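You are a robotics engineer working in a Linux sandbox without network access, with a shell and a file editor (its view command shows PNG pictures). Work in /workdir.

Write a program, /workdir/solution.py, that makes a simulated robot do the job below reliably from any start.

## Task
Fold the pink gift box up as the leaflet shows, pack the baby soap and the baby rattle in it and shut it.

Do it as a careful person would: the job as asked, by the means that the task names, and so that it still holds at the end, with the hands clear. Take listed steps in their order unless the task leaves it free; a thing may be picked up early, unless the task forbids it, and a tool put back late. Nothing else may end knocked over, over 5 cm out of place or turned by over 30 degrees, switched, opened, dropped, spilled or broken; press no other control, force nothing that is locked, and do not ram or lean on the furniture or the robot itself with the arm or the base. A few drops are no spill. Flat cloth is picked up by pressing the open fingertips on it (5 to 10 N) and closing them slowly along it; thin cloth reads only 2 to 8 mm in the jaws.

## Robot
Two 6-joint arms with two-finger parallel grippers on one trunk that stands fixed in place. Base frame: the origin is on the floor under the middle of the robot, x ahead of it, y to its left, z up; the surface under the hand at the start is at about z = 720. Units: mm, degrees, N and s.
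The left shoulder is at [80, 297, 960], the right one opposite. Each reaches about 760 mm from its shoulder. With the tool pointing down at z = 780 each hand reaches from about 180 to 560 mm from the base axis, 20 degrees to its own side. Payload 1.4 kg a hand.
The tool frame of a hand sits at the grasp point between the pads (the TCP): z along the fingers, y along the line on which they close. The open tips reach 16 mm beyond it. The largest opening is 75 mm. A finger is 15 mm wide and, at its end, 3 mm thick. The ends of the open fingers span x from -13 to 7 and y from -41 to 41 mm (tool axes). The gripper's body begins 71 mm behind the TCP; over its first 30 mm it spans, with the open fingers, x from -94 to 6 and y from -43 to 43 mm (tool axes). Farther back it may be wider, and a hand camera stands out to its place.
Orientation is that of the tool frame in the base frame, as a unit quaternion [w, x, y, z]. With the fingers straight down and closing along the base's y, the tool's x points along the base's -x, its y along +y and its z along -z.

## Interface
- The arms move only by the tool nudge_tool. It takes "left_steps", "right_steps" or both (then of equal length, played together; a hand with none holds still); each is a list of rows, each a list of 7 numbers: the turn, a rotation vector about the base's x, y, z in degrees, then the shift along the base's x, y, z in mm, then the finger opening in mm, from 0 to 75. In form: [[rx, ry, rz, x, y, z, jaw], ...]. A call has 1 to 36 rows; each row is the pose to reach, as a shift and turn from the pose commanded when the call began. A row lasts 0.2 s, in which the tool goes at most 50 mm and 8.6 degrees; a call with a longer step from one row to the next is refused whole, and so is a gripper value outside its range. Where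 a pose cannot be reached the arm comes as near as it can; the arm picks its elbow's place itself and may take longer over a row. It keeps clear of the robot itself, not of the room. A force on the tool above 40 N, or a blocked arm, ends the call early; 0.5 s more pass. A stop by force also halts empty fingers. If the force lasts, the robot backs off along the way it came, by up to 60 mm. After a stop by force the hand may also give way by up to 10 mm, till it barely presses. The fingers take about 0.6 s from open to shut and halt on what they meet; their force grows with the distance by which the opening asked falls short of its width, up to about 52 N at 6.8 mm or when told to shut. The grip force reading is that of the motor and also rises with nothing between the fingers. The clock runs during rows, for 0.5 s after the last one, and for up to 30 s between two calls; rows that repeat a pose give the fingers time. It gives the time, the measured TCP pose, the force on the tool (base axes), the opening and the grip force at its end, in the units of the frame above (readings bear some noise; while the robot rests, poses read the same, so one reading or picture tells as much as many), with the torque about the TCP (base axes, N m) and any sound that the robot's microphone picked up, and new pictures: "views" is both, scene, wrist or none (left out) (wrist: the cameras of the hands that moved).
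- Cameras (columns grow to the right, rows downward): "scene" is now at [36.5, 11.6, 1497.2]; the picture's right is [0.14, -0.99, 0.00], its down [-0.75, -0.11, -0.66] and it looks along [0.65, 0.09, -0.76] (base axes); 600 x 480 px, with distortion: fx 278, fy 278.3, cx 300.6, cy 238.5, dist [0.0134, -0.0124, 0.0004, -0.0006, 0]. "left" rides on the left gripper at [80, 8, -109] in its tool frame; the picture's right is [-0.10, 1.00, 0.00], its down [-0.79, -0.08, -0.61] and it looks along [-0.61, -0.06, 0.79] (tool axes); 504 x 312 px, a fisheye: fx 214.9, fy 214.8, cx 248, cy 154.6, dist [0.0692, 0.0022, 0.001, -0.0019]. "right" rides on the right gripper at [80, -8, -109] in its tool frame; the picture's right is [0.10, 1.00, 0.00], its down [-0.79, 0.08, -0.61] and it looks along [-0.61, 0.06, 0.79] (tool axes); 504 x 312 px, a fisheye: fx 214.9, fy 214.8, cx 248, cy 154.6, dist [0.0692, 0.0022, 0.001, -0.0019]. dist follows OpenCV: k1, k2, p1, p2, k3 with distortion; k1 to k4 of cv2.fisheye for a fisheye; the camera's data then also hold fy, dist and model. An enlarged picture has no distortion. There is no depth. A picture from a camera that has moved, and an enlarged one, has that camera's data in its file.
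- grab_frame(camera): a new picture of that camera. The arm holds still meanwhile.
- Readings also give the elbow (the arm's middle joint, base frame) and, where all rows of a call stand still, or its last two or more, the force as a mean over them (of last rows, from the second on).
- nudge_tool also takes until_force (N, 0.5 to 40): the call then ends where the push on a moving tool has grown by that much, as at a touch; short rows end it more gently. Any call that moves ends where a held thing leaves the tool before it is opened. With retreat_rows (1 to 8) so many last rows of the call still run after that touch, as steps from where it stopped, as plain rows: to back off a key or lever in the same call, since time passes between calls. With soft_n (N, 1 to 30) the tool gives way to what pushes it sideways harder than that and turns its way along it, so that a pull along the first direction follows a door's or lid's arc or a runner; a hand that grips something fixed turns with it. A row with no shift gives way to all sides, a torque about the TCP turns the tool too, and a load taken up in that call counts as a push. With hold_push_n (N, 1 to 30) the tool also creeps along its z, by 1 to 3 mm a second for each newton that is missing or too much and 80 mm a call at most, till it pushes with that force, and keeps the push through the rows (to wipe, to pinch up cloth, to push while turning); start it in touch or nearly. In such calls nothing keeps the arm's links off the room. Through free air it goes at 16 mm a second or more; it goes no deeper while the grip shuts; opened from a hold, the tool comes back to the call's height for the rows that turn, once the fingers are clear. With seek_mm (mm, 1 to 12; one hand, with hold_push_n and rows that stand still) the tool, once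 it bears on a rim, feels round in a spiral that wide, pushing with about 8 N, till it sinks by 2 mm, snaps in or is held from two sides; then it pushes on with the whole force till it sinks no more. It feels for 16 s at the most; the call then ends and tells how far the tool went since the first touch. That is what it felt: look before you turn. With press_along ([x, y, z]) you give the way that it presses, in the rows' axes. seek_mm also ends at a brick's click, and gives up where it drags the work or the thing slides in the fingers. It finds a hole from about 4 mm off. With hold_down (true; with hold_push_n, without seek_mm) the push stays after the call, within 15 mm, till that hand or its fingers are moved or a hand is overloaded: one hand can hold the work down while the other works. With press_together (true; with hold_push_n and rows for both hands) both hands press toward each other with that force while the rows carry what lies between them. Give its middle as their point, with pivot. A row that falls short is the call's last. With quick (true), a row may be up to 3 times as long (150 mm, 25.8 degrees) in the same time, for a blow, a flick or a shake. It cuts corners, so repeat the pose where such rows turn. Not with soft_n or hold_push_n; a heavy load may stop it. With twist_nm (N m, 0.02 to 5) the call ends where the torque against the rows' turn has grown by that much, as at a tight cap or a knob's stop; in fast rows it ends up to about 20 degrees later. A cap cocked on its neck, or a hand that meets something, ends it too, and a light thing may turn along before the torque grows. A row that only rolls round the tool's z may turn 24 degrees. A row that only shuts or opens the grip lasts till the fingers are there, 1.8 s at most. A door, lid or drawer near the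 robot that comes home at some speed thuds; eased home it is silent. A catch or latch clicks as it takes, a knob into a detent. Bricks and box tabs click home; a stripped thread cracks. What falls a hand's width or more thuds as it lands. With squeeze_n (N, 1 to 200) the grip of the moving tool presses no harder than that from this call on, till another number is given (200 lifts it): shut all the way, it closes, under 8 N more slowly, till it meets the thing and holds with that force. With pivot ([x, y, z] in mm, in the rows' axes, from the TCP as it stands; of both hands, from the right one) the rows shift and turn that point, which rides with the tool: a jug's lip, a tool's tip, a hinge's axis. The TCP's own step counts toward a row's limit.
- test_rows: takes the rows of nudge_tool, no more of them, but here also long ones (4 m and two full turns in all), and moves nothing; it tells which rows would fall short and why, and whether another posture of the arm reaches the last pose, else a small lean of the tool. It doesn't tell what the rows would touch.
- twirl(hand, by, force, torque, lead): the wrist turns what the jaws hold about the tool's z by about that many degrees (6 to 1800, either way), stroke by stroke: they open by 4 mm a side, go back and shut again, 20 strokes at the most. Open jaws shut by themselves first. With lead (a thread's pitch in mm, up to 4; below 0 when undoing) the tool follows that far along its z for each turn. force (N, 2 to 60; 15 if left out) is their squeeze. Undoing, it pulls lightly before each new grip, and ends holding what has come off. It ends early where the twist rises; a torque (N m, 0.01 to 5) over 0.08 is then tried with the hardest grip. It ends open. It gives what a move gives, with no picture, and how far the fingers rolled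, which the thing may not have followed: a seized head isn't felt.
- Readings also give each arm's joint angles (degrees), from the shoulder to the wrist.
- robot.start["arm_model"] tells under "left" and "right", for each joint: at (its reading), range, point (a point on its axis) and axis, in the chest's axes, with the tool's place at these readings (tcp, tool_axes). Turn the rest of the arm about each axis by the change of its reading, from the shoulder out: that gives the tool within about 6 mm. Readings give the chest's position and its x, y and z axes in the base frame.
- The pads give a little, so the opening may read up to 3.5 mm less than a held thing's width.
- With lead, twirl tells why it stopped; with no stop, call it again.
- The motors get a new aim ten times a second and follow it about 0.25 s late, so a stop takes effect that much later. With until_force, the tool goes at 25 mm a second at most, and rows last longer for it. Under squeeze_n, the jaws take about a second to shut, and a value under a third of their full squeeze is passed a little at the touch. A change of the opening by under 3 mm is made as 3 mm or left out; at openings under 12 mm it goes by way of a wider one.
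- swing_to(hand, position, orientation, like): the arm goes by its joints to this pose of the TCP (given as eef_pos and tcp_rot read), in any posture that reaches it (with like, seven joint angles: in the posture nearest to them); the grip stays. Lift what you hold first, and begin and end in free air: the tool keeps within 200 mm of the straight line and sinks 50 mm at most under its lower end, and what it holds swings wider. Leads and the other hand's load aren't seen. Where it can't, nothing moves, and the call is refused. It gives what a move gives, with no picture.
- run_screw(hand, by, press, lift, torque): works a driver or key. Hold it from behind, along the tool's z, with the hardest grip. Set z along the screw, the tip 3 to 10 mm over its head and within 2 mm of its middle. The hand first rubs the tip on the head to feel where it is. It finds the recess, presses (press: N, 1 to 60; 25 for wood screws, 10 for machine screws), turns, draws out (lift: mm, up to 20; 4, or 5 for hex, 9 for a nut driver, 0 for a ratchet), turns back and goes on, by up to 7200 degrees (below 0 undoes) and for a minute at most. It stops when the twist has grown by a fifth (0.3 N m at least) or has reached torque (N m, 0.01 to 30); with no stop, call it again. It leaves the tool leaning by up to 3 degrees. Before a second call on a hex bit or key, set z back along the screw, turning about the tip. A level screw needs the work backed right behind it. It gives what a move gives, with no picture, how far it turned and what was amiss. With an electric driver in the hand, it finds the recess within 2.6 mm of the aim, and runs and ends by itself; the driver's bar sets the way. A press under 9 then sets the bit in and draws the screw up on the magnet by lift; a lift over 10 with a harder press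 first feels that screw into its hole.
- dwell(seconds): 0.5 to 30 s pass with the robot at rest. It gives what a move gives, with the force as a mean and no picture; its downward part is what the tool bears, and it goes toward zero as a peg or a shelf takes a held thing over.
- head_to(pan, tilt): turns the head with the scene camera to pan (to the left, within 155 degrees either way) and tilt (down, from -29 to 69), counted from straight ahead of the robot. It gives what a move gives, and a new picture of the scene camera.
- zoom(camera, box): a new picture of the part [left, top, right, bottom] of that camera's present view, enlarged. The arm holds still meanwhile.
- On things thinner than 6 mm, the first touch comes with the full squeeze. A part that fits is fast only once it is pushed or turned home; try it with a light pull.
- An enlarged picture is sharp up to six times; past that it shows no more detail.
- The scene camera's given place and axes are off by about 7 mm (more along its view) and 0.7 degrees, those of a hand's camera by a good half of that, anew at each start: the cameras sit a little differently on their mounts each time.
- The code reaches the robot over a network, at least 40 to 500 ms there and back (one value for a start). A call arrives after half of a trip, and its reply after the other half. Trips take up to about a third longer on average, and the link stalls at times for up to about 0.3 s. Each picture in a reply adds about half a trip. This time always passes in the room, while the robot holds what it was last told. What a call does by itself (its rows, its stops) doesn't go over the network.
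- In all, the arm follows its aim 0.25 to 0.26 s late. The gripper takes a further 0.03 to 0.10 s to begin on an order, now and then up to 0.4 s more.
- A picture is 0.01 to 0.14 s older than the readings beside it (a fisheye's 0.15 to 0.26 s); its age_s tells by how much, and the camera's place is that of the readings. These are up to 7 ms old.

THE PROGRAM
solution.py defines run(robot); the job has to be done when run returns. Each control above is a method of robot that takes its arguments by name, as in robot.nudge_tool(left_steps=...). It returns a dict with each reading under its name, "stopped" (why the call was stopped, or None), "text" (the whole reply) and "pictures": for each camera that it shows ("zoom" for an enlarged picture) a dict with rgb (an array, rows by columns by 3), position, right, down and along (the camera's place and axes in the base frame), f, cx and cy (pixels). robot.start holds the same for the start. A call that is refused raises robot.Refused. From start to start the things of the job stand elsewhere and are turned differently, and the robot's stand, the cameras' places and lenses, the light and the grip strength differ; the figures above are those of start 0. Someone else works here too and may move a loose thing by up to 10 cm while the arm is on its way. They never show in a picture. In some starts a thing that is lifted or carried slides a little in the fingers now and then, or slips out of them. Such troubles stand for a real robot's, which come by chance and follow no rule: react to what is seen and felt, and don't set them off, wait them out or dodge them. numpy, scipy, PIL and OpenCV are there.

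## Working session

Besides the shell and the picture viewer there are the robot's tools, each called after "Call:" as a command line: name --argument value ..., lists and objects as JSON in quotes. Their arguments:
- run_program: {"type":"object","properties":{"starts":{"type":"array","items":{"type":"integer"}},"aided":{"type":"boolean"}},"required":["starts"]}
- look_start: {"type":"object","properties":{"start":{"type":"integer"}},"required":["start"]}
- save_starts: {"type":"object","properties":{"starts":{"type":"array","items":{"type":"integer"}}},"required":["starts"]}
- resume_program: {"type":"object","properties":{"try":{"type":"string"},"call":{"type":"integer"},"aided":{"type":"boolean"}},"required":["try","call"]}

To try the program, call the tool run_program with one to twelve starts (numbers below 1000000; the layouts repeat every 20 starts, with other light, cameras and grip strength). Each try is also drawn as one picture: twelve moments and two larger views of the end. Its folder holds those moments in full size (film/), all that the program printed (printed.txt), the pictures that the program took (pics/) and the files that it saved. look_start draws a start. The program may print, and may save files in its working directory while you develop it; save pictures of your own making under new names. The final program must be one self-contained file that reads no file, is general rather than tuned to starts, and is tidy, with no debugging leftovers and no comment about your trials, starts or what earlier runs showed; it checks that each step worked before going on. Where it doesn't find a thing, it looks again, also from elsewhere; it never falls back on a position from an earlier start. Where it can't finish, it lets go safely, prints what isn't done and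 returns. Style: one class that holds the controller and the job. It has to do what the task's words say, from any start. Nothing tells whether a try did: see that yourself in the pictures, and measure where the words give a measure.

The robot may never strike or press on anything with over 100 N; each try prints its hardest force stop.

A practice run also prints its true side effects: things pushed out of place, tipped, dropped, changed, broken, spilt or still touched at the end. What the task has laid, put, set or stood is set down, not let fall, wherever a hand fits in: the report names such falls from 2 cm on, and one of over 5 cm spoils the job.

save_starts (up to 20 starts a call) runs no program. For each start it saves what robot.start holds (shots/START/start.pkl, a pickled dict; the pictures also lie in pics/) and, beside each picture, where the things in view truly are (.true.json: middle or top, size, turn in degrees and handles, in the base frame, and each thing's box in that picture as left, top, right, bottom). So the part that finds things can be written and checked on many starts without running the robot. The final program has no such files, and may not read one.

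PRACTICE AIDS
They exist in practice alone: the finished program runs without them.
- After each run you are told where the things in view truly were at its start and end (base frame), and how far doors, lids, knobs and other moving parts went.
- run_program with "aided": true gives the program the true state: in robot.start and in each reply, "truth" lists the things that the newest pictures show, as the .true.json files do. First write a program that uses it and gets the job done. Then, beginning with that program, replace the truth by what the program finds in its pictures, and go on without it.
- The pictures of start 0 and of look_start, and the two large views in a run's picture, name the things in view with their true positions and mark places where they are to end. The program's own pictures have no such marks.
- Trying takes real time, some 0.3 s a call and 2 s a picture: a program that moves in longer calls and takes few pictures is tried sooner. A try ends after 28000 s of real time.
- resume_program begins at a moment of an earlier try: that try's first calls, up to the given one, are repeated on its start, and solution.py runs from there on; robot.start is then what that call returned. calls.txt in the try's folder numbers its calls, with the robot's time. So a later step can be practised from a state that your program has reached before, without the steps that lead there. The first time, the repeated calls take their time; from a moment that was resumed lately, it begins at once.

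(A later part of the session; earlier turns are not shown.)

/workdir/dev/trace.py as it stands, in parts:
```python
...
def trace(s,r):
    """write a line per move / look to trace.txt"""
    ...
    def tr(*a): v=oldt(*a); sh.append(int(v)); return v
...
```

```bash
cd /workdir && for d in runs/049_start{4,9,13,19} runs/048_start{0,8,15}; do echo "== $d"; grep -h 'lower_lid' $d/trace.txt | sed 's/  */ /g' | cut -c1-150| sed -n '3,4p;8,11p'; done; for s in 13 19; do echo == $s; grep 'LOOK fork_ear\|eBR=' runs/049_start$s/trace.txt | sed 's/  */ /g; s/\[[^]]*\]\[[^]]*\] j[0-9]* g[0-9]* F\[[^]]*\]//' | cut -c1-170 | head -34; done
```

```text
== runs/049_start4
892 1597 lower_lid:1328 l [ 5 -93 50][ 4 -87 61] j12 g0 F[ 0 -2 1] [369. 39. 178.] 
893 1600 lower_lid:1329 l [ 1 -71 41][ 1 -64 55] j14 g8 F[ 3 -2 22] [369. 39. 178.] eFR=90.3 front=90.3 
897 1610 lower_lid:1334 r [ 2 44 119][ 3 88 57] j75 g0 F[4 4 3] [369. 39. 178.] eBL=90 back=90.5 lid=19.5 eBR=90 
898 1613 lower_lid:1336 r [-1 -6 98][-2 61 61] j75 g0 F[4 4 1] [369. 39. 178.] lid=58.6 
899 1614 lower_lid:1339 r [-1 -6 96][-1 60 59] j75 g0 F[-3 -2 1] [369. 39. 178.] lid=59.8 
900 1615 lower_lid:1340 r [-1 -6 97][-1 60 58] j75 g0 F[2 3 6] [369. 39. 178.] 
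== runs/049_start9
841 1487 lower_lid:1328 l [ 6 -93 50][ 6 -86 62] j12 g0 F[-1 -1 2] [ 376. 36. -179.] 
842 1491 lower_lid:1329 l [ -2 -70 43][ -2 -63 56] j14 g9 F[ 1 -4 23] [ 376. 35. -179.] front=90.5 
846 1501 lower_lid:1334 r [ 3 43 120][ 3 86 58] j75 g0 F[5 4 2] [ 376. 35. -179.] eBR=90.1 back=90.5 lid=19.4 eBL=90.1 
847 1503 lower_lid:1336 r [ 1 -5 98][ 0 61 61] j75 g0 F[4 3 1] [ 376. 35. -179.] lid=58 
848 1504 lower_lid:1339 r [ 1 -5 95][ 1 61 57] j75 g0 F[-3 -2 1] [ 376. 35. -179.] lid=59.7 
849 1506 lower_lid:1340 r [ 2 -5 96][ 1 60 58] j75 g0 F[1 3 5] [ 376. 35. -179.] lid=59.2 
== runs/049_start13
== runs/049_start19
873 1551 lower_lid:1328 l [ 7 -92 49][ 6 -86 61] j12 g0 F[ 0 -2 3] [374. 32. 176.] 
874 1555 lower_lid:1329 l [ 8 -87 3][ 8 -79 13] j12 g0 F[-1 -3 14] [374. 32. 176.] 
878 1564 lower_lid:1334 r [ 2 43 118][ 3 87 56] j75 g0 F[3 3 2] [374. 45. 175.] 1 back=90.5 lid=7.6 eBL=90 
879 1567 lower_lid:1336 r [ -1 -4 102][-1 63 65] j75 g0 F[4 6 3] [376. 44. 177.] 15 lid=55.5 
880 1568 lower_lid:1339 r [ 2 0 92][ 2 67 56] j75 g0 F[-4 -2 1] [375. 45. 176.] lid=53.4 
881 1569 lower_lid:1340 r [ 1 -1 91][ 0 65 54] j75 g0 F[3 3 2] [375. 45. 176.] lid=55.7 
== runs/048_start0
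671 1279 lower_lid:1121 l [ 6 -93 48][ 6 -87 61] j13 g0 F[ 0 -1 2] [ 377. 41. -180.] 
672 1283 lower_lid:1122 l [ 0 -70 42][ 0 -62 56] j14 g9 F[ 1 -3 22] [ 378. 39. -179.] front=90.1 back=38.6 
676 1294 lower_lid:1126 r [ 0 41 122][ 1 85 59] j75 g0 F[3 2 3] [ 378. 39. -179.] back=90.5 eBR=90 eBL=90 lid=21.9 
677 1296 lower_lid:1128 r [-2 -6 98][-2 60 61] j75 g0 F[5 5 2] [ 378. 39. -180.] lid=59.4 
678 1298 lower_lid:1131 r [-1 -5 96][-1 61 59] j75 g0 F[-3 -1 1] [ 378. 39. -180.] lid=59.9 
679 1299 lower_lid:1132 r [-1 -5 97][-1 61 59] j75 g0 F[2 3 6] [ 378. 39. -180.] lid=59.4 
== runs/048_start8
714 1434 lower_lid:1121 l [ 7 -92 49][ 6 -85 61] j13 g0 F[0 0 2] [376. 38. 180.] 
715 1438 lower_lid:1122 l [ 5 -70 44][ 4 -63 57] j14 g9 F[ 2 -4 24] [376. 38. 180.] front=90.5 eFL=90.1 eFR=90.1 
719 1449 lower_lid:1126 r [ 4 44 120][ 5 88 58] j75 g0 F[4 5 3] [376. 37. 180.] back=90.5 eBL=90.1 lid=18.5 eBR=90 
720 1452 lower_lid:1128 r [ 0 -5 99][-2 61 62] j75 g0 F[4 4 1] [376. 37. 180.] lid=57.7 
721 1453 lower_lid:1131 r [-1 -5 95][-1 61 58] j75 g0 F[-5 -1 1] [376. 37. 180.] eFR=90.7 lid=59.6 
722 1454 lower_lid:1132 r [-1 -5 97][-2 60 59] j75 g0 F[1 3 5] [376. 37. 180.] eFL=90.7 lid=59 
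== runs/048_start15
775 1660 lower_lid:1121 l [ 5 -94 50][ 5 -87 62] j13 g0 F[ 0 -1 2] [ 380. 45. -180.] 
776 1665 lower_lid:1122 l [ 2 -72 40][ 2 -64 54] j15 g9 F[ 1 -4 23] [ 380. 45. -180.] front=90.3 
780 1676 lower_lid:1126 r [ 2 43 121][ 2 87 59] j75 g0 F[4 4 3] [ 380. 45. -180.] eBR=90.1 lid=18.3 back=90.5 eBL=90.1 
781 1680 lower_lid:1128 r [ 0 -4 98][ 0 63 62] j75 g0 F[4 4 2] [ 380. 45. -180.] lid=57.3 
782 1681 lower_lid:1131 r [ 0 -5 95][ 0 61 58] j75 g0 F[-5 -1 0] [ 380. 45. -180.] lid=59.8 
783 1682 lower_lid:1132 r [ 0 -6 96][ 0 60 58] j75 g0 F[1 3 5] [ 380. 45. -180.] 
== 13
253 416 sweep_over:967 l  [388. 41. 179.] eFR=-12.7 eBR=-12.6 sR=141.1 
254 420 sweep_over:970 l  [388. 41. 179.] eFR=-1.1 eBR=-1.1 sR=73 
257 LOOK fold_up:990 [1] err [ 0.9 -0.8 0.1] sR=73(73) eFR=-1(-1) eBR=-1(-1) 
260 432 sweep_over:967 l  [388. 41. 179.] eFR=-24.1 eBR=-24.1 sR=145.6 
261 438 sweep_over:969 [388. 41. 179.] eFR=-27.9 eBR=-27.9 sR=146.9 
262 443 sweep_over:970 l  [388. 41. 179.] eFR=-11.9 eBR=-11.9 sR=86.8 
265 LOOK fold_up:990 [1] err [ 1. -0.8 0.1] sR=87(87) eFR=-12(-12) eBR=-12(-12) 
268 455 sweep_over:967 l  [387. 41. 179.] eFR=-31.1 eBR=-31.3 sR=150.2 
269 461 sweep_over:969 [388. 41. 179.] eFR=-72.7 eBR=-72.7 sR=159.2 
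270 466 sweep_over:970 l  [388. 41. 179.] eFR=-39 eBR=-39 sR=94.1 
273 LOOK fold_up:990 [1] err [ 0.5 -0.9 0.1] sR=94(94) eFR=-39(-39) eBR=-40(-39) 
356 LOOK fork_ear:1017 [1] err [ 1.6 -0.7 -0.1] 
358 635 fork_ear:1023 r  [383. 39. 180.] eBR=-5 sR=90.8 
359 640 fork_ear:1024 r  [383. 39. 180.] eBR=26.7 sR=91.9 
360 644 fork_ear:1026 [383. 39. 180.] eBR=25.4 
361 645 fork_ear:1027 r  [383. 39. 180.] eBR=12 
365 LOOK fork_ear:1029 [1] err [ 1.7 -0.8 -0.1] sR=92(92) eBR=13(12) 
369 LOOK fork_ear:1017 [1] err [ 1.7 -0.8 -0.1] 
371 662 fork_ear:1023 r  [383. 39. 180.] eBR=22.1 
372 670 fork_ear:1024 r  [ 385. 38. -180.] eBR=91.8 sR=84.5 
374 675 fork_ear:1027 r  [ 385. 38. -180.] eBR=81.2 
378 LOOK fork_ear:1029 [1] err [ 1.2 -0.6 0.6] sR=84(84) eBR=82(81) 
382 LOOK fork_ear:1017 [1] err [ 1.1 -0.6 0.7] 
387 LOOK fork_ear:1029 [1] err [ 1.2 -0.6 0.7] sL=94(93) eBL=-32(-31) eBL=-31
392 LOOK fork_ear:1017 [1] err [ 1.2 -0.7 0.6] 
402 LOOK fork_ear:1029 [1] err [ 1.1 -0.8 0.6] sL=93(92) eBL=81(80) 
406 LOOK fork_ear:1017 [1] err [ 1. -0.9 0.6] 
415 LOOK fork_ear:1029 [1] err [ 0.7 -1.3 0.4] sL=88(87) eBL=85(84) 
430 LOOK fork_ear:1017 [1] err [ 0.6 -1.3 0.4] 
439 LOOK fork_ear:1029 [1] err [ 1.4 -1.3 0.5] sR=88(88) eFR=12(12) 
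443 LOOK fork_ear:1017 [1] err [ 1.5 -1.2 0.4] 
452 LOOK fork_ear:1029 [1] err [ 1.5 -1.4 0.4] sR=87(87) eFR=88(81) 
456 LOOK fork_ear:1017 [1] err [ 1.4 -1.4 0.5] eFR=88(81) 
466 LOOK fork_ear:1029 [1] err [ 1.4 -1.2 0.4] eFR=88(81) sL=90(89) eFL=80(80) 
== 19
261 401 sweep_over:967 l  [ 381. 33. -179.] eBR=-9.4 sR=139.5 eFR=-9.5 
262 406 sweep_over:970 l  [ 381. 33. -179.] eBR=-1 sR=71.5 eFR=-1 
265 LOOK fold_up:990 [1] err [-1.4 0.1 -0.2] sR=73(72) eFR=4(-1) eBR=4(-1) 
268 415 sweep_over:967 l  [ 380. 33. -179.] eBR=-10.7 sR=140 eFR=-10.7 
269 419 sweep_over:970 l  [ 380. 33. -179.] eBR=-0.4 sR=75.9 eFR=-0.4 
272 LOOK fold_up:990 [1] err [-1.2 -0.1 -0.1] sR=76(76) eFR=-0(-0) eBR=-0(-0) 
275 429 sweep_over:967 l  [ 379. 33. -179.] eBR=-26.1 sR=146.2 eFR=-26.1 
276 436 sweep_over:969 [ 379. 33. -179.] eBR=-29.1 sR=147.2 eFR=-29.1 
277 440 sweep_over:970 l  [ 380. 33. -179.] eBR=-12.3 sR=87 eFR=-12.3 
280 LOOK fold_up:990 [1] err [-1.7 -0.2 -0.1] sR=87(87) eFR=-12(-12) eBR=-12(-12) 
283 451 sweep_over:967 l  [ 378. 33. -179.] eBR=-34.2 sR=150.8 eFR=-34 
284 457 sweep_over:969 [ 378. 33. -179.] eBR=-68.6 sR=157.9 eFR=-68.6 
285 462 sweep_over:970 l  [ 378. 33. -179.] eBR=-36.7 sR=93.5 eFR=-36.7 
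288 LOOK fold_up:990 [1] err [-1.5 -0.3 0. ] sR=94(94) eFR=-36(-37) eBR=-36(-37) 
379 LOOK fork_ear:1017 [1] err [-0.9 0.1 0.3] 
381 633 fork_ear:1023 r  [ 373. 31. -179.] eBR=-8.1 sR=92.1 
382 637 fork_ear:1024 r  [ 373. 30. -179.] eBR=30.4 sR=90.7 
383 642 fork_ear:1026 [ 373. 30. -179.] eBR=28.4 
384 643 fork_ear:1027 r  [ 373. 30. -179.] eBR=20.9 
388 LOOK fork_ear:1029 [1] err [-0.9 0.3 0.5] sR=90(91) eBR=22(21) 
392 LOOK fork_ear:1017 [1] err [-0.9 0.4 0.5] 
394 658 fork_ear:1023 r  [ 373. 30. -179.] eBR=22.1 
395 666 fork_ear:1024 r  [ 373. 30. -179.] eBR=90.4 sR=87.9 
396 670 fork_ear:1026 [ 373. 30. -179.] eBR=89.2 
397 671 fork_ear:1027 r  [ 373. 30. -179.] eBR=79.5 
401 LOOK fork_ear:1029 [1] err [-1.1 0.4 0.4] sR=88(88) eBR=80(79) 
405 LOOK fork_ear:1017 [1] err [-1. 0.4 0.4] 
407 682 fork_ear:1023 r  [ 373. 30. -179.] eBR=75.2 
408 689 fork_ear:1024 r  [ 374. 30. -178.] eBR=90 sR=85.6 
410 695 fork_ear:1027 r  [ 374. 30. -178.] eBR=84 
414 LOOK fork_ear:1029 [1] err [-1.1 -0.3 -0.1] sR=85(86) eBR=81(84) 
418 LOOK fork_ear:1017 [1] err [-1.1 -0.2 -0.1] 
420 705 fork_ear:1023 r  [ 374. 30. -178.] eBR=75.1 
421 713 fork_ear:1024 r  [ 374. 30. -178.] eBR=91.9 sR=86.2 
```

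```bash
cd /workdir && cat > dev/tr.sh <<'E'
#!/bin/bash
# tr.sh RUN FROM TO [grep]
awk -v a=$2 -v b=$3 '$1>=a && $1<=b' /workdir/runs/$1/trace.txt | egrep "${4:-.}" | sed 's/  */ /g; s/\[ /[/g; s/\. / /g; s/\.\]/]/g; s/top=82([0-9]*) //; s/inner=98([0-9]*) //' | cut -c1-${W:-190}
E
chmod +x dev/tr.sh; dev/tr.sh 049_start19 418 665 'fork_ear:102[3479]|TROUBLE|roll_over|press_tabs|square|fold_front'
```

```text
420 705 fork_ear:1023 r [57 66 32][58 73 32] j6 g0 F[-1 0 2] [374 30 -178] eBR=75.1 
421 713 fork_ear:1024 r [56 58 34][55 65 34] j6 g0 F[-4 -3 -1] [374 30 -178] eBR=91.9 sR=86.2 
423 718 fork_ear:1027 r [55 54 35][56 81 35] j26 g0 F[-3 -3 -1] [374 30 -178] eBR=87 
427 LOOK fork_ear:1029 [1] err [-1 -0.2 -0.1] sR=86(86) eBR=1(87) 
433 731 fork_ear:1023 r [-78 111 31][-88 111 31] j9 g0 F[-6 -3 -1] [374 30 -178] eBL=-1.9 sL=93.7 
435 741 fork_ear:1024 r [-37 56 27][-36 62 27] j6 g0 F[-2 -1 0] [374 29 -178] eBL=93.9 sL=91.9 
437 747 fork_ear:1027 r [-36 53 27][-36 80 27] j26 g0 F[-2 -3 0] [374 29 -178] eBL=78.8 
441 LOOK fork_ear:1029 [1] err [-0.9 0.1 -0.3] eBR=1(87) sL=92(92) eBL=79(79) 
447 757 fork_ear:1023 r [-38 70 28][-39 79 28] j8 g0 F[0 1 1] [374 29 -178] eBL=77.2 
448 765 fork_ear:1024 r [-38 58 27][-37 64 28] j5 g0 F[-4 -2 0] [372 27 -179] eBL=93.5 sL=87.7 
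450 770 fork_ear:1027 r [-38 53 28][-38 80 28] j26 g0 F[-3 -4 -1] [372 27 -179] eBL=83.6 
454 LOOK fork_ear:1029 [1] err [-0.6 0.5 -0.2] eBR=1(87) sL=88(88) eBL=84(84) 
471 800 fork_ear:1023 l [84 -107 34][88 -107 34] j3 g15 F[1 -1 0] [372 27 -179] sR=89.1 eFR=2.3 
472 804 fork_ear:1024 l [65 -103 36][70 -106 36] j6 g0 F[-1 1 1] [372 27 -179] sR=88.4 eFR=26.2 
474 810 fork_ear:1027 l [59 -101 35][84 -112 35] j26 g0 F[0 1 3] [372 27 -179] eFR=16.2 
478 LOOK fork_ear:1029 [1] err [-1.2 0.7 -0 ] sR=88(88) eFR=17(16) eBR=1(87) 
484 825 fork_ear:1023 l [79 -100 34][62 -89 33] j19 g0 F[4 -1 1] [372 27 -179] eFR=19.3 
485 832 fork_ear:1024 l [52 -63 33][53 -57 33] j6 g0 F[-4 2 -2] [372 27 -179] sR=87.3 eFR=92.7 front=0.6 
487 838 fork_ear:1027 l [55 -81 32][54 -54 32] j26 g0 F[-4 3 -2] [372 27 -179] eFR=83.1 
491 LOOK fork_ear:1029 [1] err [-0.6 1 -0.2] sR=87(87) eFR=-1(83) eBR=1(87) 
497 849 fork_ear:1023 l [76 -98 33][62 -89 33] j16 g0 F[1 -1 1] [372 27 -179] 
498 856 fork_ear:1024 l [55 -67 34][57 -60 33] j6 g0 F[-4 2 -2] [372 27 -179] sR=79.1 eFR=103.7 
500 862 fork_ear:1027 l [56 -82 34][56 -55 33] j26 g0 F[-3 2 -2] [372 27 -179] sR=81.3 eFR=113.6 
504 LOOK fork_ear:1029 [1] err [-0.7 0.9 -0.2] sR=81(82) eFR=90(88) eBR=1(87) 
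510 875 fork_ear:1023 l [-94 -113 31][-83 -113 31] j10 g0 F[-6 3 -2] [372 27 -179] sL=90 eFL=-7.2 
512 884 fork_ear:1024 l [-41 -64 32][-42 -58 32] j6 g0 F[-5 3 -1] [372 27 -179] back=-0.8 lid=0.6 sL=91.2 eFL=89.7 
514 890 fork_ear:1027 l [-41 -81 32][-41 -53 32] j26 g0 F[-4 3 -1] [372 27 -179] eFL=78.3 
518 LOOK fork_ear:1029 [1] err [-0.7 0.8 -0.1] eBR=1(87) sL=91(91) eFL=79(78) 
524 900 fork_ear:1023 l [-41 -78 30][-39 -71 30] j7 g0 F[0 -1 1] [372 27 -179] eFL=73.2 
525 908 fork_ear:1024 l [-38 -63 30][-39 -57 30] j5 g0 F[-3 1 0] [370 28 -179] sL=88.6 eFL=91.7 
527 913 fork_ear:1027 l [-38 -80 31][-38 -52 30] j26 g0 F[-2 1 0] [370 28 -179] eFL=82.9 
531 LOOK fork_ear:1029 [1] err [-0.5 0.2 0.3] eBR=1(87) sL=89(89) eFL=83(83) 
534 TROUBLE RuntimeError('an ear does not stay in') ['fold_ears:1436']
552 948 fork_ear:1023 r [68 89 36][82 98 36] j16 g0 F[3 2 1] [370 28 -179] 
553 956 fork_ear:1024 r [58 61 38][57 68 38] j6 g0 F[-3 -2 -2] [370 28 -179] eBR=102.3 back=-0.2 sR=76 front=0 
555 961 fork_ear:1027 r [57 57 37][57 85 37] j26 g0 F[-3 -2 -1] [370 28 -179] eBR=110.3 sR=79 
559 LOOK fork_ear:1029 [1] err [-0.7 -0.3 0.3] sR=79(79) eBR=94(91) 
575 LOOK fold_front:1440 [1] err [-0.5 -0 0.2] 
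576 993 square_side:1038 l [72 -11 86][103 -11 86] j29 g0 F[2 -4 0] [370 28 -179] 
579 LOOK square_side:1038 [1] err [-0.9 -0.3 0.3] 
580 996 square_side:1040 l [76 -13 37][107 -13 37] j29 g0 F[0 -1 1] [370 28 -179] 
581 998 square_side:1041 l [60 -9 38][91 -9 38] j29 g0 F[3 -4 2] [371 28 -179] sR=88.7 
582 1006 square_side:1042 [371 27 -179] 
583 1008 square_side:1043 l [71 -8 86][101 -8 86] j29 g0 F[0 0 -2] [371 27 -179] 
586 LOOK square_side:1044 [1] err [-1 0.4 0.2] sR=89(89) 
587 1010 square_side:1038 l [73 -10 88][103 -10 88] j29 g0 F[2 -3 -2] [371 27 -179] 
590 LOOK square_side:1038 [1] err [-1 0.4 0.2] 
591 1013 square_side:1040 l [76 -13 37][106 -13 38] j29 g0 F[0 1 2] [371 27 -179] 
592 1015 square_side:1041 l [58 -9 38][89 -9 38] j29 g0 F[3 -3 1] [373 28 -179] 
593 1024 square_side:1042 [374 28 -179] 
594 1026 square_side:1043 l [70 -10 86][101 -10 86] j29 g0 F[0 0 -3] [374 28 -179] 
597 LOOK square_side:1044 [1] err [-1.1 -0.3 -0.4] sR=89(89) 
598 1030 square_side:1038 l [-103 -9 90][-72 -8 90] j29 g0 F[5 -5 0] [374 28 -179] 
601 LOOK square_side:1038 [1] err [-0.9 -0.3 -0.4] 
602 1033 square_side:1040 l [-100 -10 39][-70 -11 39] j29 g0 F[0 0 1] [374 28 -179] 
603 1034 square_side:1041 l [-86 -14 31][-56 -14 32] j29 g0 F[-6 4 -2] [372 27 -179] sL=89.4 
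604 1043 square_side:1042 [371 27 -179] 
605 1045 square_side:1043 l [-104 -10 83][-74 -10 83] j29 g0 F[0 -1 -2] [371 27 -179] 
608 LOOK square_side:1044 [1] err [-0.7 0.2 -0.1] sL=89(89) 
609 1050 fold_front:1444 l [75 -432 204][78 -356 204] j75 g0 F[-2 -1 2] [371 27 -179] 
627 1086 roll_over:1080 l [3 -141 57][2 -87 110] j75 g0 F[0 0 -2] [372 28 -179] 
628 1090 roll_over:1083 l [2 -66 40][1 -13 95] j75 g0 F[0 -6 -3] [372 28 -179] eFR=90.2 eFL=90.1 front=90.5 
629 1092 roll_over:1085 l [0 -65 39][0 -24 61] j45 g2 F[4 -6 6] [372 28 -179] top=52.8 inner=34.3 
630 1095 roll_over:1086 l [0 -65 23][0 -27 24] j37 g3 F[4 -6 5] [372 28 -179] top=85.9 inner=52.7 
631 1096 roll_over:1087 l [-1 -66 20][-2 -31 21] j33 g1 F[0 -1 5] [372 28 -179] top=91.5 
633 1100 roll_over:1088 l [-1 -65 19][-2 -42 19] j22 g3 F[0 -3 5] [372 28 -179] eFR=89.6 eFL=89.6 top=86.9 front=90 inner=72.8 
634 1100 roll_over:1089 l [-2 -65 19][-2 -42 19] j22 g2 F[-4 1 0] [372 28 -179] top=87.5 
635 1102 roll_over:1091 l [-2 -65 19][-2 -45 19] j19 g20 F[-5 0 -2] [372 28 -179] top=83.7 inner=79.8 
636 1104 roll_over:1093 l [-3 -66 19][-3 -49 19] j16 g18 F[-5 2 -2] [372 28 -179] top=77.4 front=89.3 inner=91.1 
637 1106 roll_over:1093 l [-1 -66 18][-1 -51 19] j14 g21 F[2 -2 22] [372 28 -179] top=72.6 inner=99.2 
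638 1107 roll_over:1093 l [1 -66 0][0 -52 0] j12 g15 F[-2 1 27] [372 28 -179] top=69.7 inner=107.4 
639 1110 roll_over:1093 l [-2 -65 2][-2 -55 2] j9 g22 F[-1 1 0] [372 28 -179] top=70.5 front=90 inner=109.6 
640 1112 roll_over:1094 l [0 -70 20][0 -51 20] j18 g0 F[0 0 -2] [372 28 -179] top=69.5 inner=108.8 
641 1114 roll_over:1091 l [0 -65 21][0 -55 21] j9 g36 F[1 0 0] [372 28 -179] inner=110.3 
642 1115 roll_over:1093 l [0 -66 21][0 -56 21] j9 g36 F[-5 3 0] [372 28 -179] 
643 1117 roll_over:1093 l [1 -67 20][1 -57 20] j9 g36 F[-2 1 24] [372 28 -179] 
644 1118 roll_over:1093 l [5 -69 16][5 -59 16] j9 g36 F[0 0 34] [372 28 -179] top=71.1 inner=109 
645 1121 roll_over:1093 l [0 -66 20][0 -56 21] j9 g36 F[1 0 11] [372 28 -180] top=72.6 inner=107.6 
646 1122 roll_over:1094 l [-1 -71 19][-1 -52 19] j18 g0 F[0 -1 -3] [372 28 -180] inner=106.2 
647 1124 roll_over:1097 l [-2 -70 91][-2 -51 91] j18 g0 F[0 1 -1] [372 28 -180] 
648 1127 fold_front:1450 r [11 24 81][16 25 81] j4 g0 F[1 -1 -3] [372 29 -180] 
650 1134 fold_front:1451 r [82 409 206][85 485 206] j75 g0 F[-2 0 -2] [372 29 -180] 
652 1138 fold_front:1452 l [75 -429 205][74 -352 204] j75 g0 F[-3 -2 2] [372 29 -180] 
654 LOOK fold_front:1453 [1] err [-0.5 -0.6 0.5] front=90(90) top=29(73) inner=63(106) eFL=83(90) 
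655 1143 press_tabs:1102 l [-34 -63 86][43 -62 87] j75 g0 F[4 -4 0] [372 29 -180] 
658 LOOK press_tabs:1102 [1] err [-0.4 -0.6 0.4] top=29(73) inner=63(106) eFL=83(90) 
659 1149 press_tabs:1103 l [-29 -61 48][46 -62 50] j74 g0 F[1 2 33] [372 29 -180] top=94.6 inner=85.8 click, click
660 1152 press_tabs:1104 l [-39 -57 93][37 -58 92] j75 g0 F[1 0 -2] [372 29 -180] front=89.5 inner=84.6 
661 1155 fold_front:1456 l [78 -430 204][79 -353 204] j75 g0 F[-3 -1 1] [372 29 -180] 
```

```bash
cd /workdir && W=150 dev/tr.sh 049_start13 520 560 'push_over|roll_over|press_tabs|fold_front'; for s in 4 9; do echo; W=150 dev/tr.sh 049_start$s 590 630 'roll_over:10(8[5-9]|9[13])'; done
```

```text
525 960 push_over:1059 l [7 -206 68][7 -173 99] j45 g0 F[5 1 1] [392 38 177] 
528 LOOK push_over:1059 [1] err [1.2 -1.5 0.8] eFR=88(81) 
529 964 push_over:1061 l [2 -193 5][2 -160 37] j45 g0 F[-1 -2 2] [392 38 177] 
530 966 push_over:1062 l [3 -168 3][2 -136 36] j45 g0 F[-4 -2 -2] [392 38 177] 
531 969 push_over:1063 l [2 -142 53][1 -110 85] j45 g1 F[-4 -5 -1] [392 38 177] front=21.4 top=14.2 inner=21.2 
532 973 push_over:1065 l [6 -58 86][6 -26 119] j45 g0 F[-4 -2 -1] [392 38 177] eFR=89.1 sR=85.3 front=86.4 top=11.6 inner=17.9 eFL=89.3 sL=88 
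533 977 push_over:1066 l [4 -36 40][4 -3 71] j44 g0 F[0 2 9] [392 38 177] sR=89.7 front=87.4 top=90.7 inner=37.9 sL=89.7 
534 979 push_over:1067 l [4 -37 40][4 -4 72] j44 g0 F[2 6 11] [392 38 177] top=91.4 inner=36.5 
535 983 push_over:1068 l [1 -116 60][1 -83 92] j45 g0 F[5 2 1] [392 38 177] eFR=86.5 front=44.7 top=50.5 inner=17.6 eFL=86.5 
536 984 roll_over:1080 l [1 -138 57][1 -84 111] j75 g0 F[0 0 -2] [392 38 177] 
537 989 roll_over:1083 l [3 -67 38][3 -14 93] j75 g2 F[1 -8 -2] [392 38 177] eFR=90 front=90.5 eFL=90.2 
538 991 roll_over:1085 l [3 -68 38][3 -27 60] j45 g1 F[4 -7 2] [392 38 177] top=66.9 inner=20.4 
539 994 roll_over:1086 l [1 -68 25][1 -31 26] j35 g3 F[5 -5 8] [392 38 177] top=97.6 inner=40.2 
540 995 roll_over:1087 l [2 -68 25][2 -34 24] j33 g3 F[1 -3 8] [392 38 177] inner=43 
542 998 roll_over:1088 l [1 -69 24][1 -46 24] j22 g7 F[-4 -1 10] [392 38 177] inner=60.3 
543 999 roll_over:1089 l [2 -67 23][2 -45 23] j22 g7 F[-5 1 1] [392 38 177] 
544 1002 roll_over:1091 l [2 -67 23][2 -45 23] j20 g22 F[-5 1 0] [392 38 177] top=93.9 inner=65.4 eFL=89.7 
545 1004 roll_over:1093 l [0 -69 23][0 -49 23] j19 g21 F[-4 3 1] [392 38 177] front=88.9 top=90.7 inner=71.5 
546 1005 roll_over:1093 l [1 -70 24][1 -50 24] j19 g20 F[2 -2 25] [392 38 177] inner=72.2 
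547 1007 roll_over:1093 l [5 -71 20][5 -51 20] j18 g22 F[4 -3 36] [392 38 177] top=90.1 
549 1011 roll_over:1093 l [0 -71 23][0 -51 23] j18 g21 F[-1 0 12] [392 38 177] top=89 inner=74.2 
550 1012 roll_over:1094 l [0 -70 17][0 -50 17] j18 g3 F[0 1 -2] [392 38 177] eFR=89.5 top=81.7 inner=85 
551 1014 roll_over:1091 l [0 -69 17][0 -56 17] j12 g24 F[-2 -1 0] [392 38 177] eFR=90 front=90.5 top=68.8 inner=106 
552 1016 roll_over:1093 l [0 -70 17][-1 -60 17] j9 g27 F[-4 2 0] [392 38 178] front=90 top=70.5 inner=109.6 
553 1018 roll_over:1093 l [1 -69 18][1 -59 18] j9 g27 F[2 -1 26] [392 38 178] top=73.3 inner=106.9 
554 1019 roll_over:1093 l [5 -72 11][5 -62 11] j9 g29 F[3 0 35] [392 38 178] top=81.4 inner=99.1 click, click
555 1022 roll_over:1093 l [0 -70 14][0 -59 14] j9 g27 F[-1 0 10] [392 38 178] top=82.3 inner=98.2 
556 1023 roll_over:1094 l [3 -74 13][3 -55 13] j18 g0 F[-1 1 -3] [392 39 178] front=89.5 inner=97.2 
557 1025 roll_over:1097 l [2 -75 84][2 -56 84] j18 g0 F[1 0 -2] [392 39 178] 
558 1028 fold_front:1450 r [9 22 85][13 23 85] j3 g0 F[2 0 -2] [392 39 178] 
560 1035 fold_front:1451 r [87 420 203][86 497 203] j75 g0 F[-3 0 1] [392 39 178] 

607 1050 roll_over:1085 l [2 -67 38][1 -26 60] j45 g2 F[2 -6 4] [366 42 -179] inner=34 top=56 
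608 1053 roll_over:1086 l [2 -67 23][2 -29 23] j36 g2 F[3 -6 5] [366 42 -179] inner=49.6 top=90.1 
609 1054 roll_over:1087 l [1 -68 19][1 -35 19] j32 g2 F[0 0 5] [366 42 -179] inner=53.9 top=94.1 
611 1057 roll_over:1088 l [1 -67 18][1 -45 18] j21 g6 F[2 -4 5] [366 42 -179] eFL=89.6 eFR=89.6 inner=76 top=86.9 front=89.6 
612 1058 roll_over:1089 l [2 -68 18][2 -46 18] j21 g6 F[-4 1 -1] [366 42 -179] 
613 1060 roll_over:1091 l [1 -67 18][1 -48 18] j18 g20 F[-3 -1 0] [366 42 -179] inner=87.8 top=78.4 front=90.4 
614 1061 roll_over:1093 l [0 -67 18][0 -51 18] j15 g19 F[-3 1 -2] [366 42 -179] inner=97.5 top=73.2 front=89.9 
615 1063 roll_over:1093 l [1 -67 15][1 -56 15] j9 g19 F[1 0 21] [366 42 -179] inner=100 top=80.4 click, click
616 1065 roll_over:1093 l [3 -68 2][3 -58 2] j9 g23 F[0 0 28] [366 42 -179] inner=99.5 top=81 
617 1067 roll_over:1093 l [1 -66 4][2 -56 4] j9 g21 F[-1 0 2] [366 42 -179] 

600 1031 roll_over:1085 l [3 -67 40][3 -26 62] j45 g0 F[5 -5 4] [375 34 -179] inner=43.9 top=43.6 eFL=91.2 
601 1033 roll_over:1086 l [1 -67 22][1 -30 23] j36 g2 F[3 -6 5] [375 34 -179] eFR=92.5 inner=69.4 top=72.6 sR=87.8 eFL=92.9 sL=87.7 
602 1034 roll_over:1087 l [1 -67 20][1 -33 20] j32 g2 F[1 -1 6] [375 34 -179] inner=72.9 top=75.2 
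603 1035 roll_over:1088 l [1 -66 20][1 -44 19] j21 g3 F[1 -3 5] [375 34 -179] eFR=92 inner=85.2 top=76.9 sR=88.3 eFL=92 sL=88.3 
604 1036 roll_over:1089 l [1 -67 19][1 -44 18] j21 g2 F[-4 2 -2] [375 34 -179] 
605 1039 roll_over:1091 l [1 -67 19][1 -57 19] j9 g26 F[-2 0 0] [375 34 -179] eFR=89.8 inner=108.7 top=71.4 eFL=89.8 
606 1040 roll_over:1093 l [0 -67 19][0 -57 19] j9 g25 F[-4 3 -1] [375 34 -179] front=90 
607 1042 roll_over:1093 l [1 -67 20][1 -57 19] j9 g26 F[0 1 24] [375 34 -179] 
608 1043 roll_over:1093 l [5 -70 14][5 -60 14] j9 g27 F[0 1 34] [375 34 -179] inner=105.8 top=74.4 
609 1046 roll_over:1093 l [0 -67 17][0 -57 17] j9 g26 F[2 -1 8] [375 34 -179] inner=104.7 top=75.6 
611 1049 roll_over:1091 l [0 -67 21][0 -57 21] j9 g33 F[0 0 0] [375 34 -179] inner=106 
612 1050 roll_over:1093 l [0 -67 20][0 -57 20] j9 g33 F[-6 3 0] [375 34 -179] top=73.9 
613 1052 roll_over:1093 l [0 -68 21][0 -58 21] j9 g33 F[0 0 24] [375 34 -179] 
614 1054 roll_over:1093 l [4 -70 17][4 -61 17] j9 g34 F[3 0 35] [375 34 -179] 
615 1056 roll_over:1093 l [0 -68 20][0 -58 20] j9 g33 F[3 0 9] [375 34 -179] inner=105.5 top=74.8 
```

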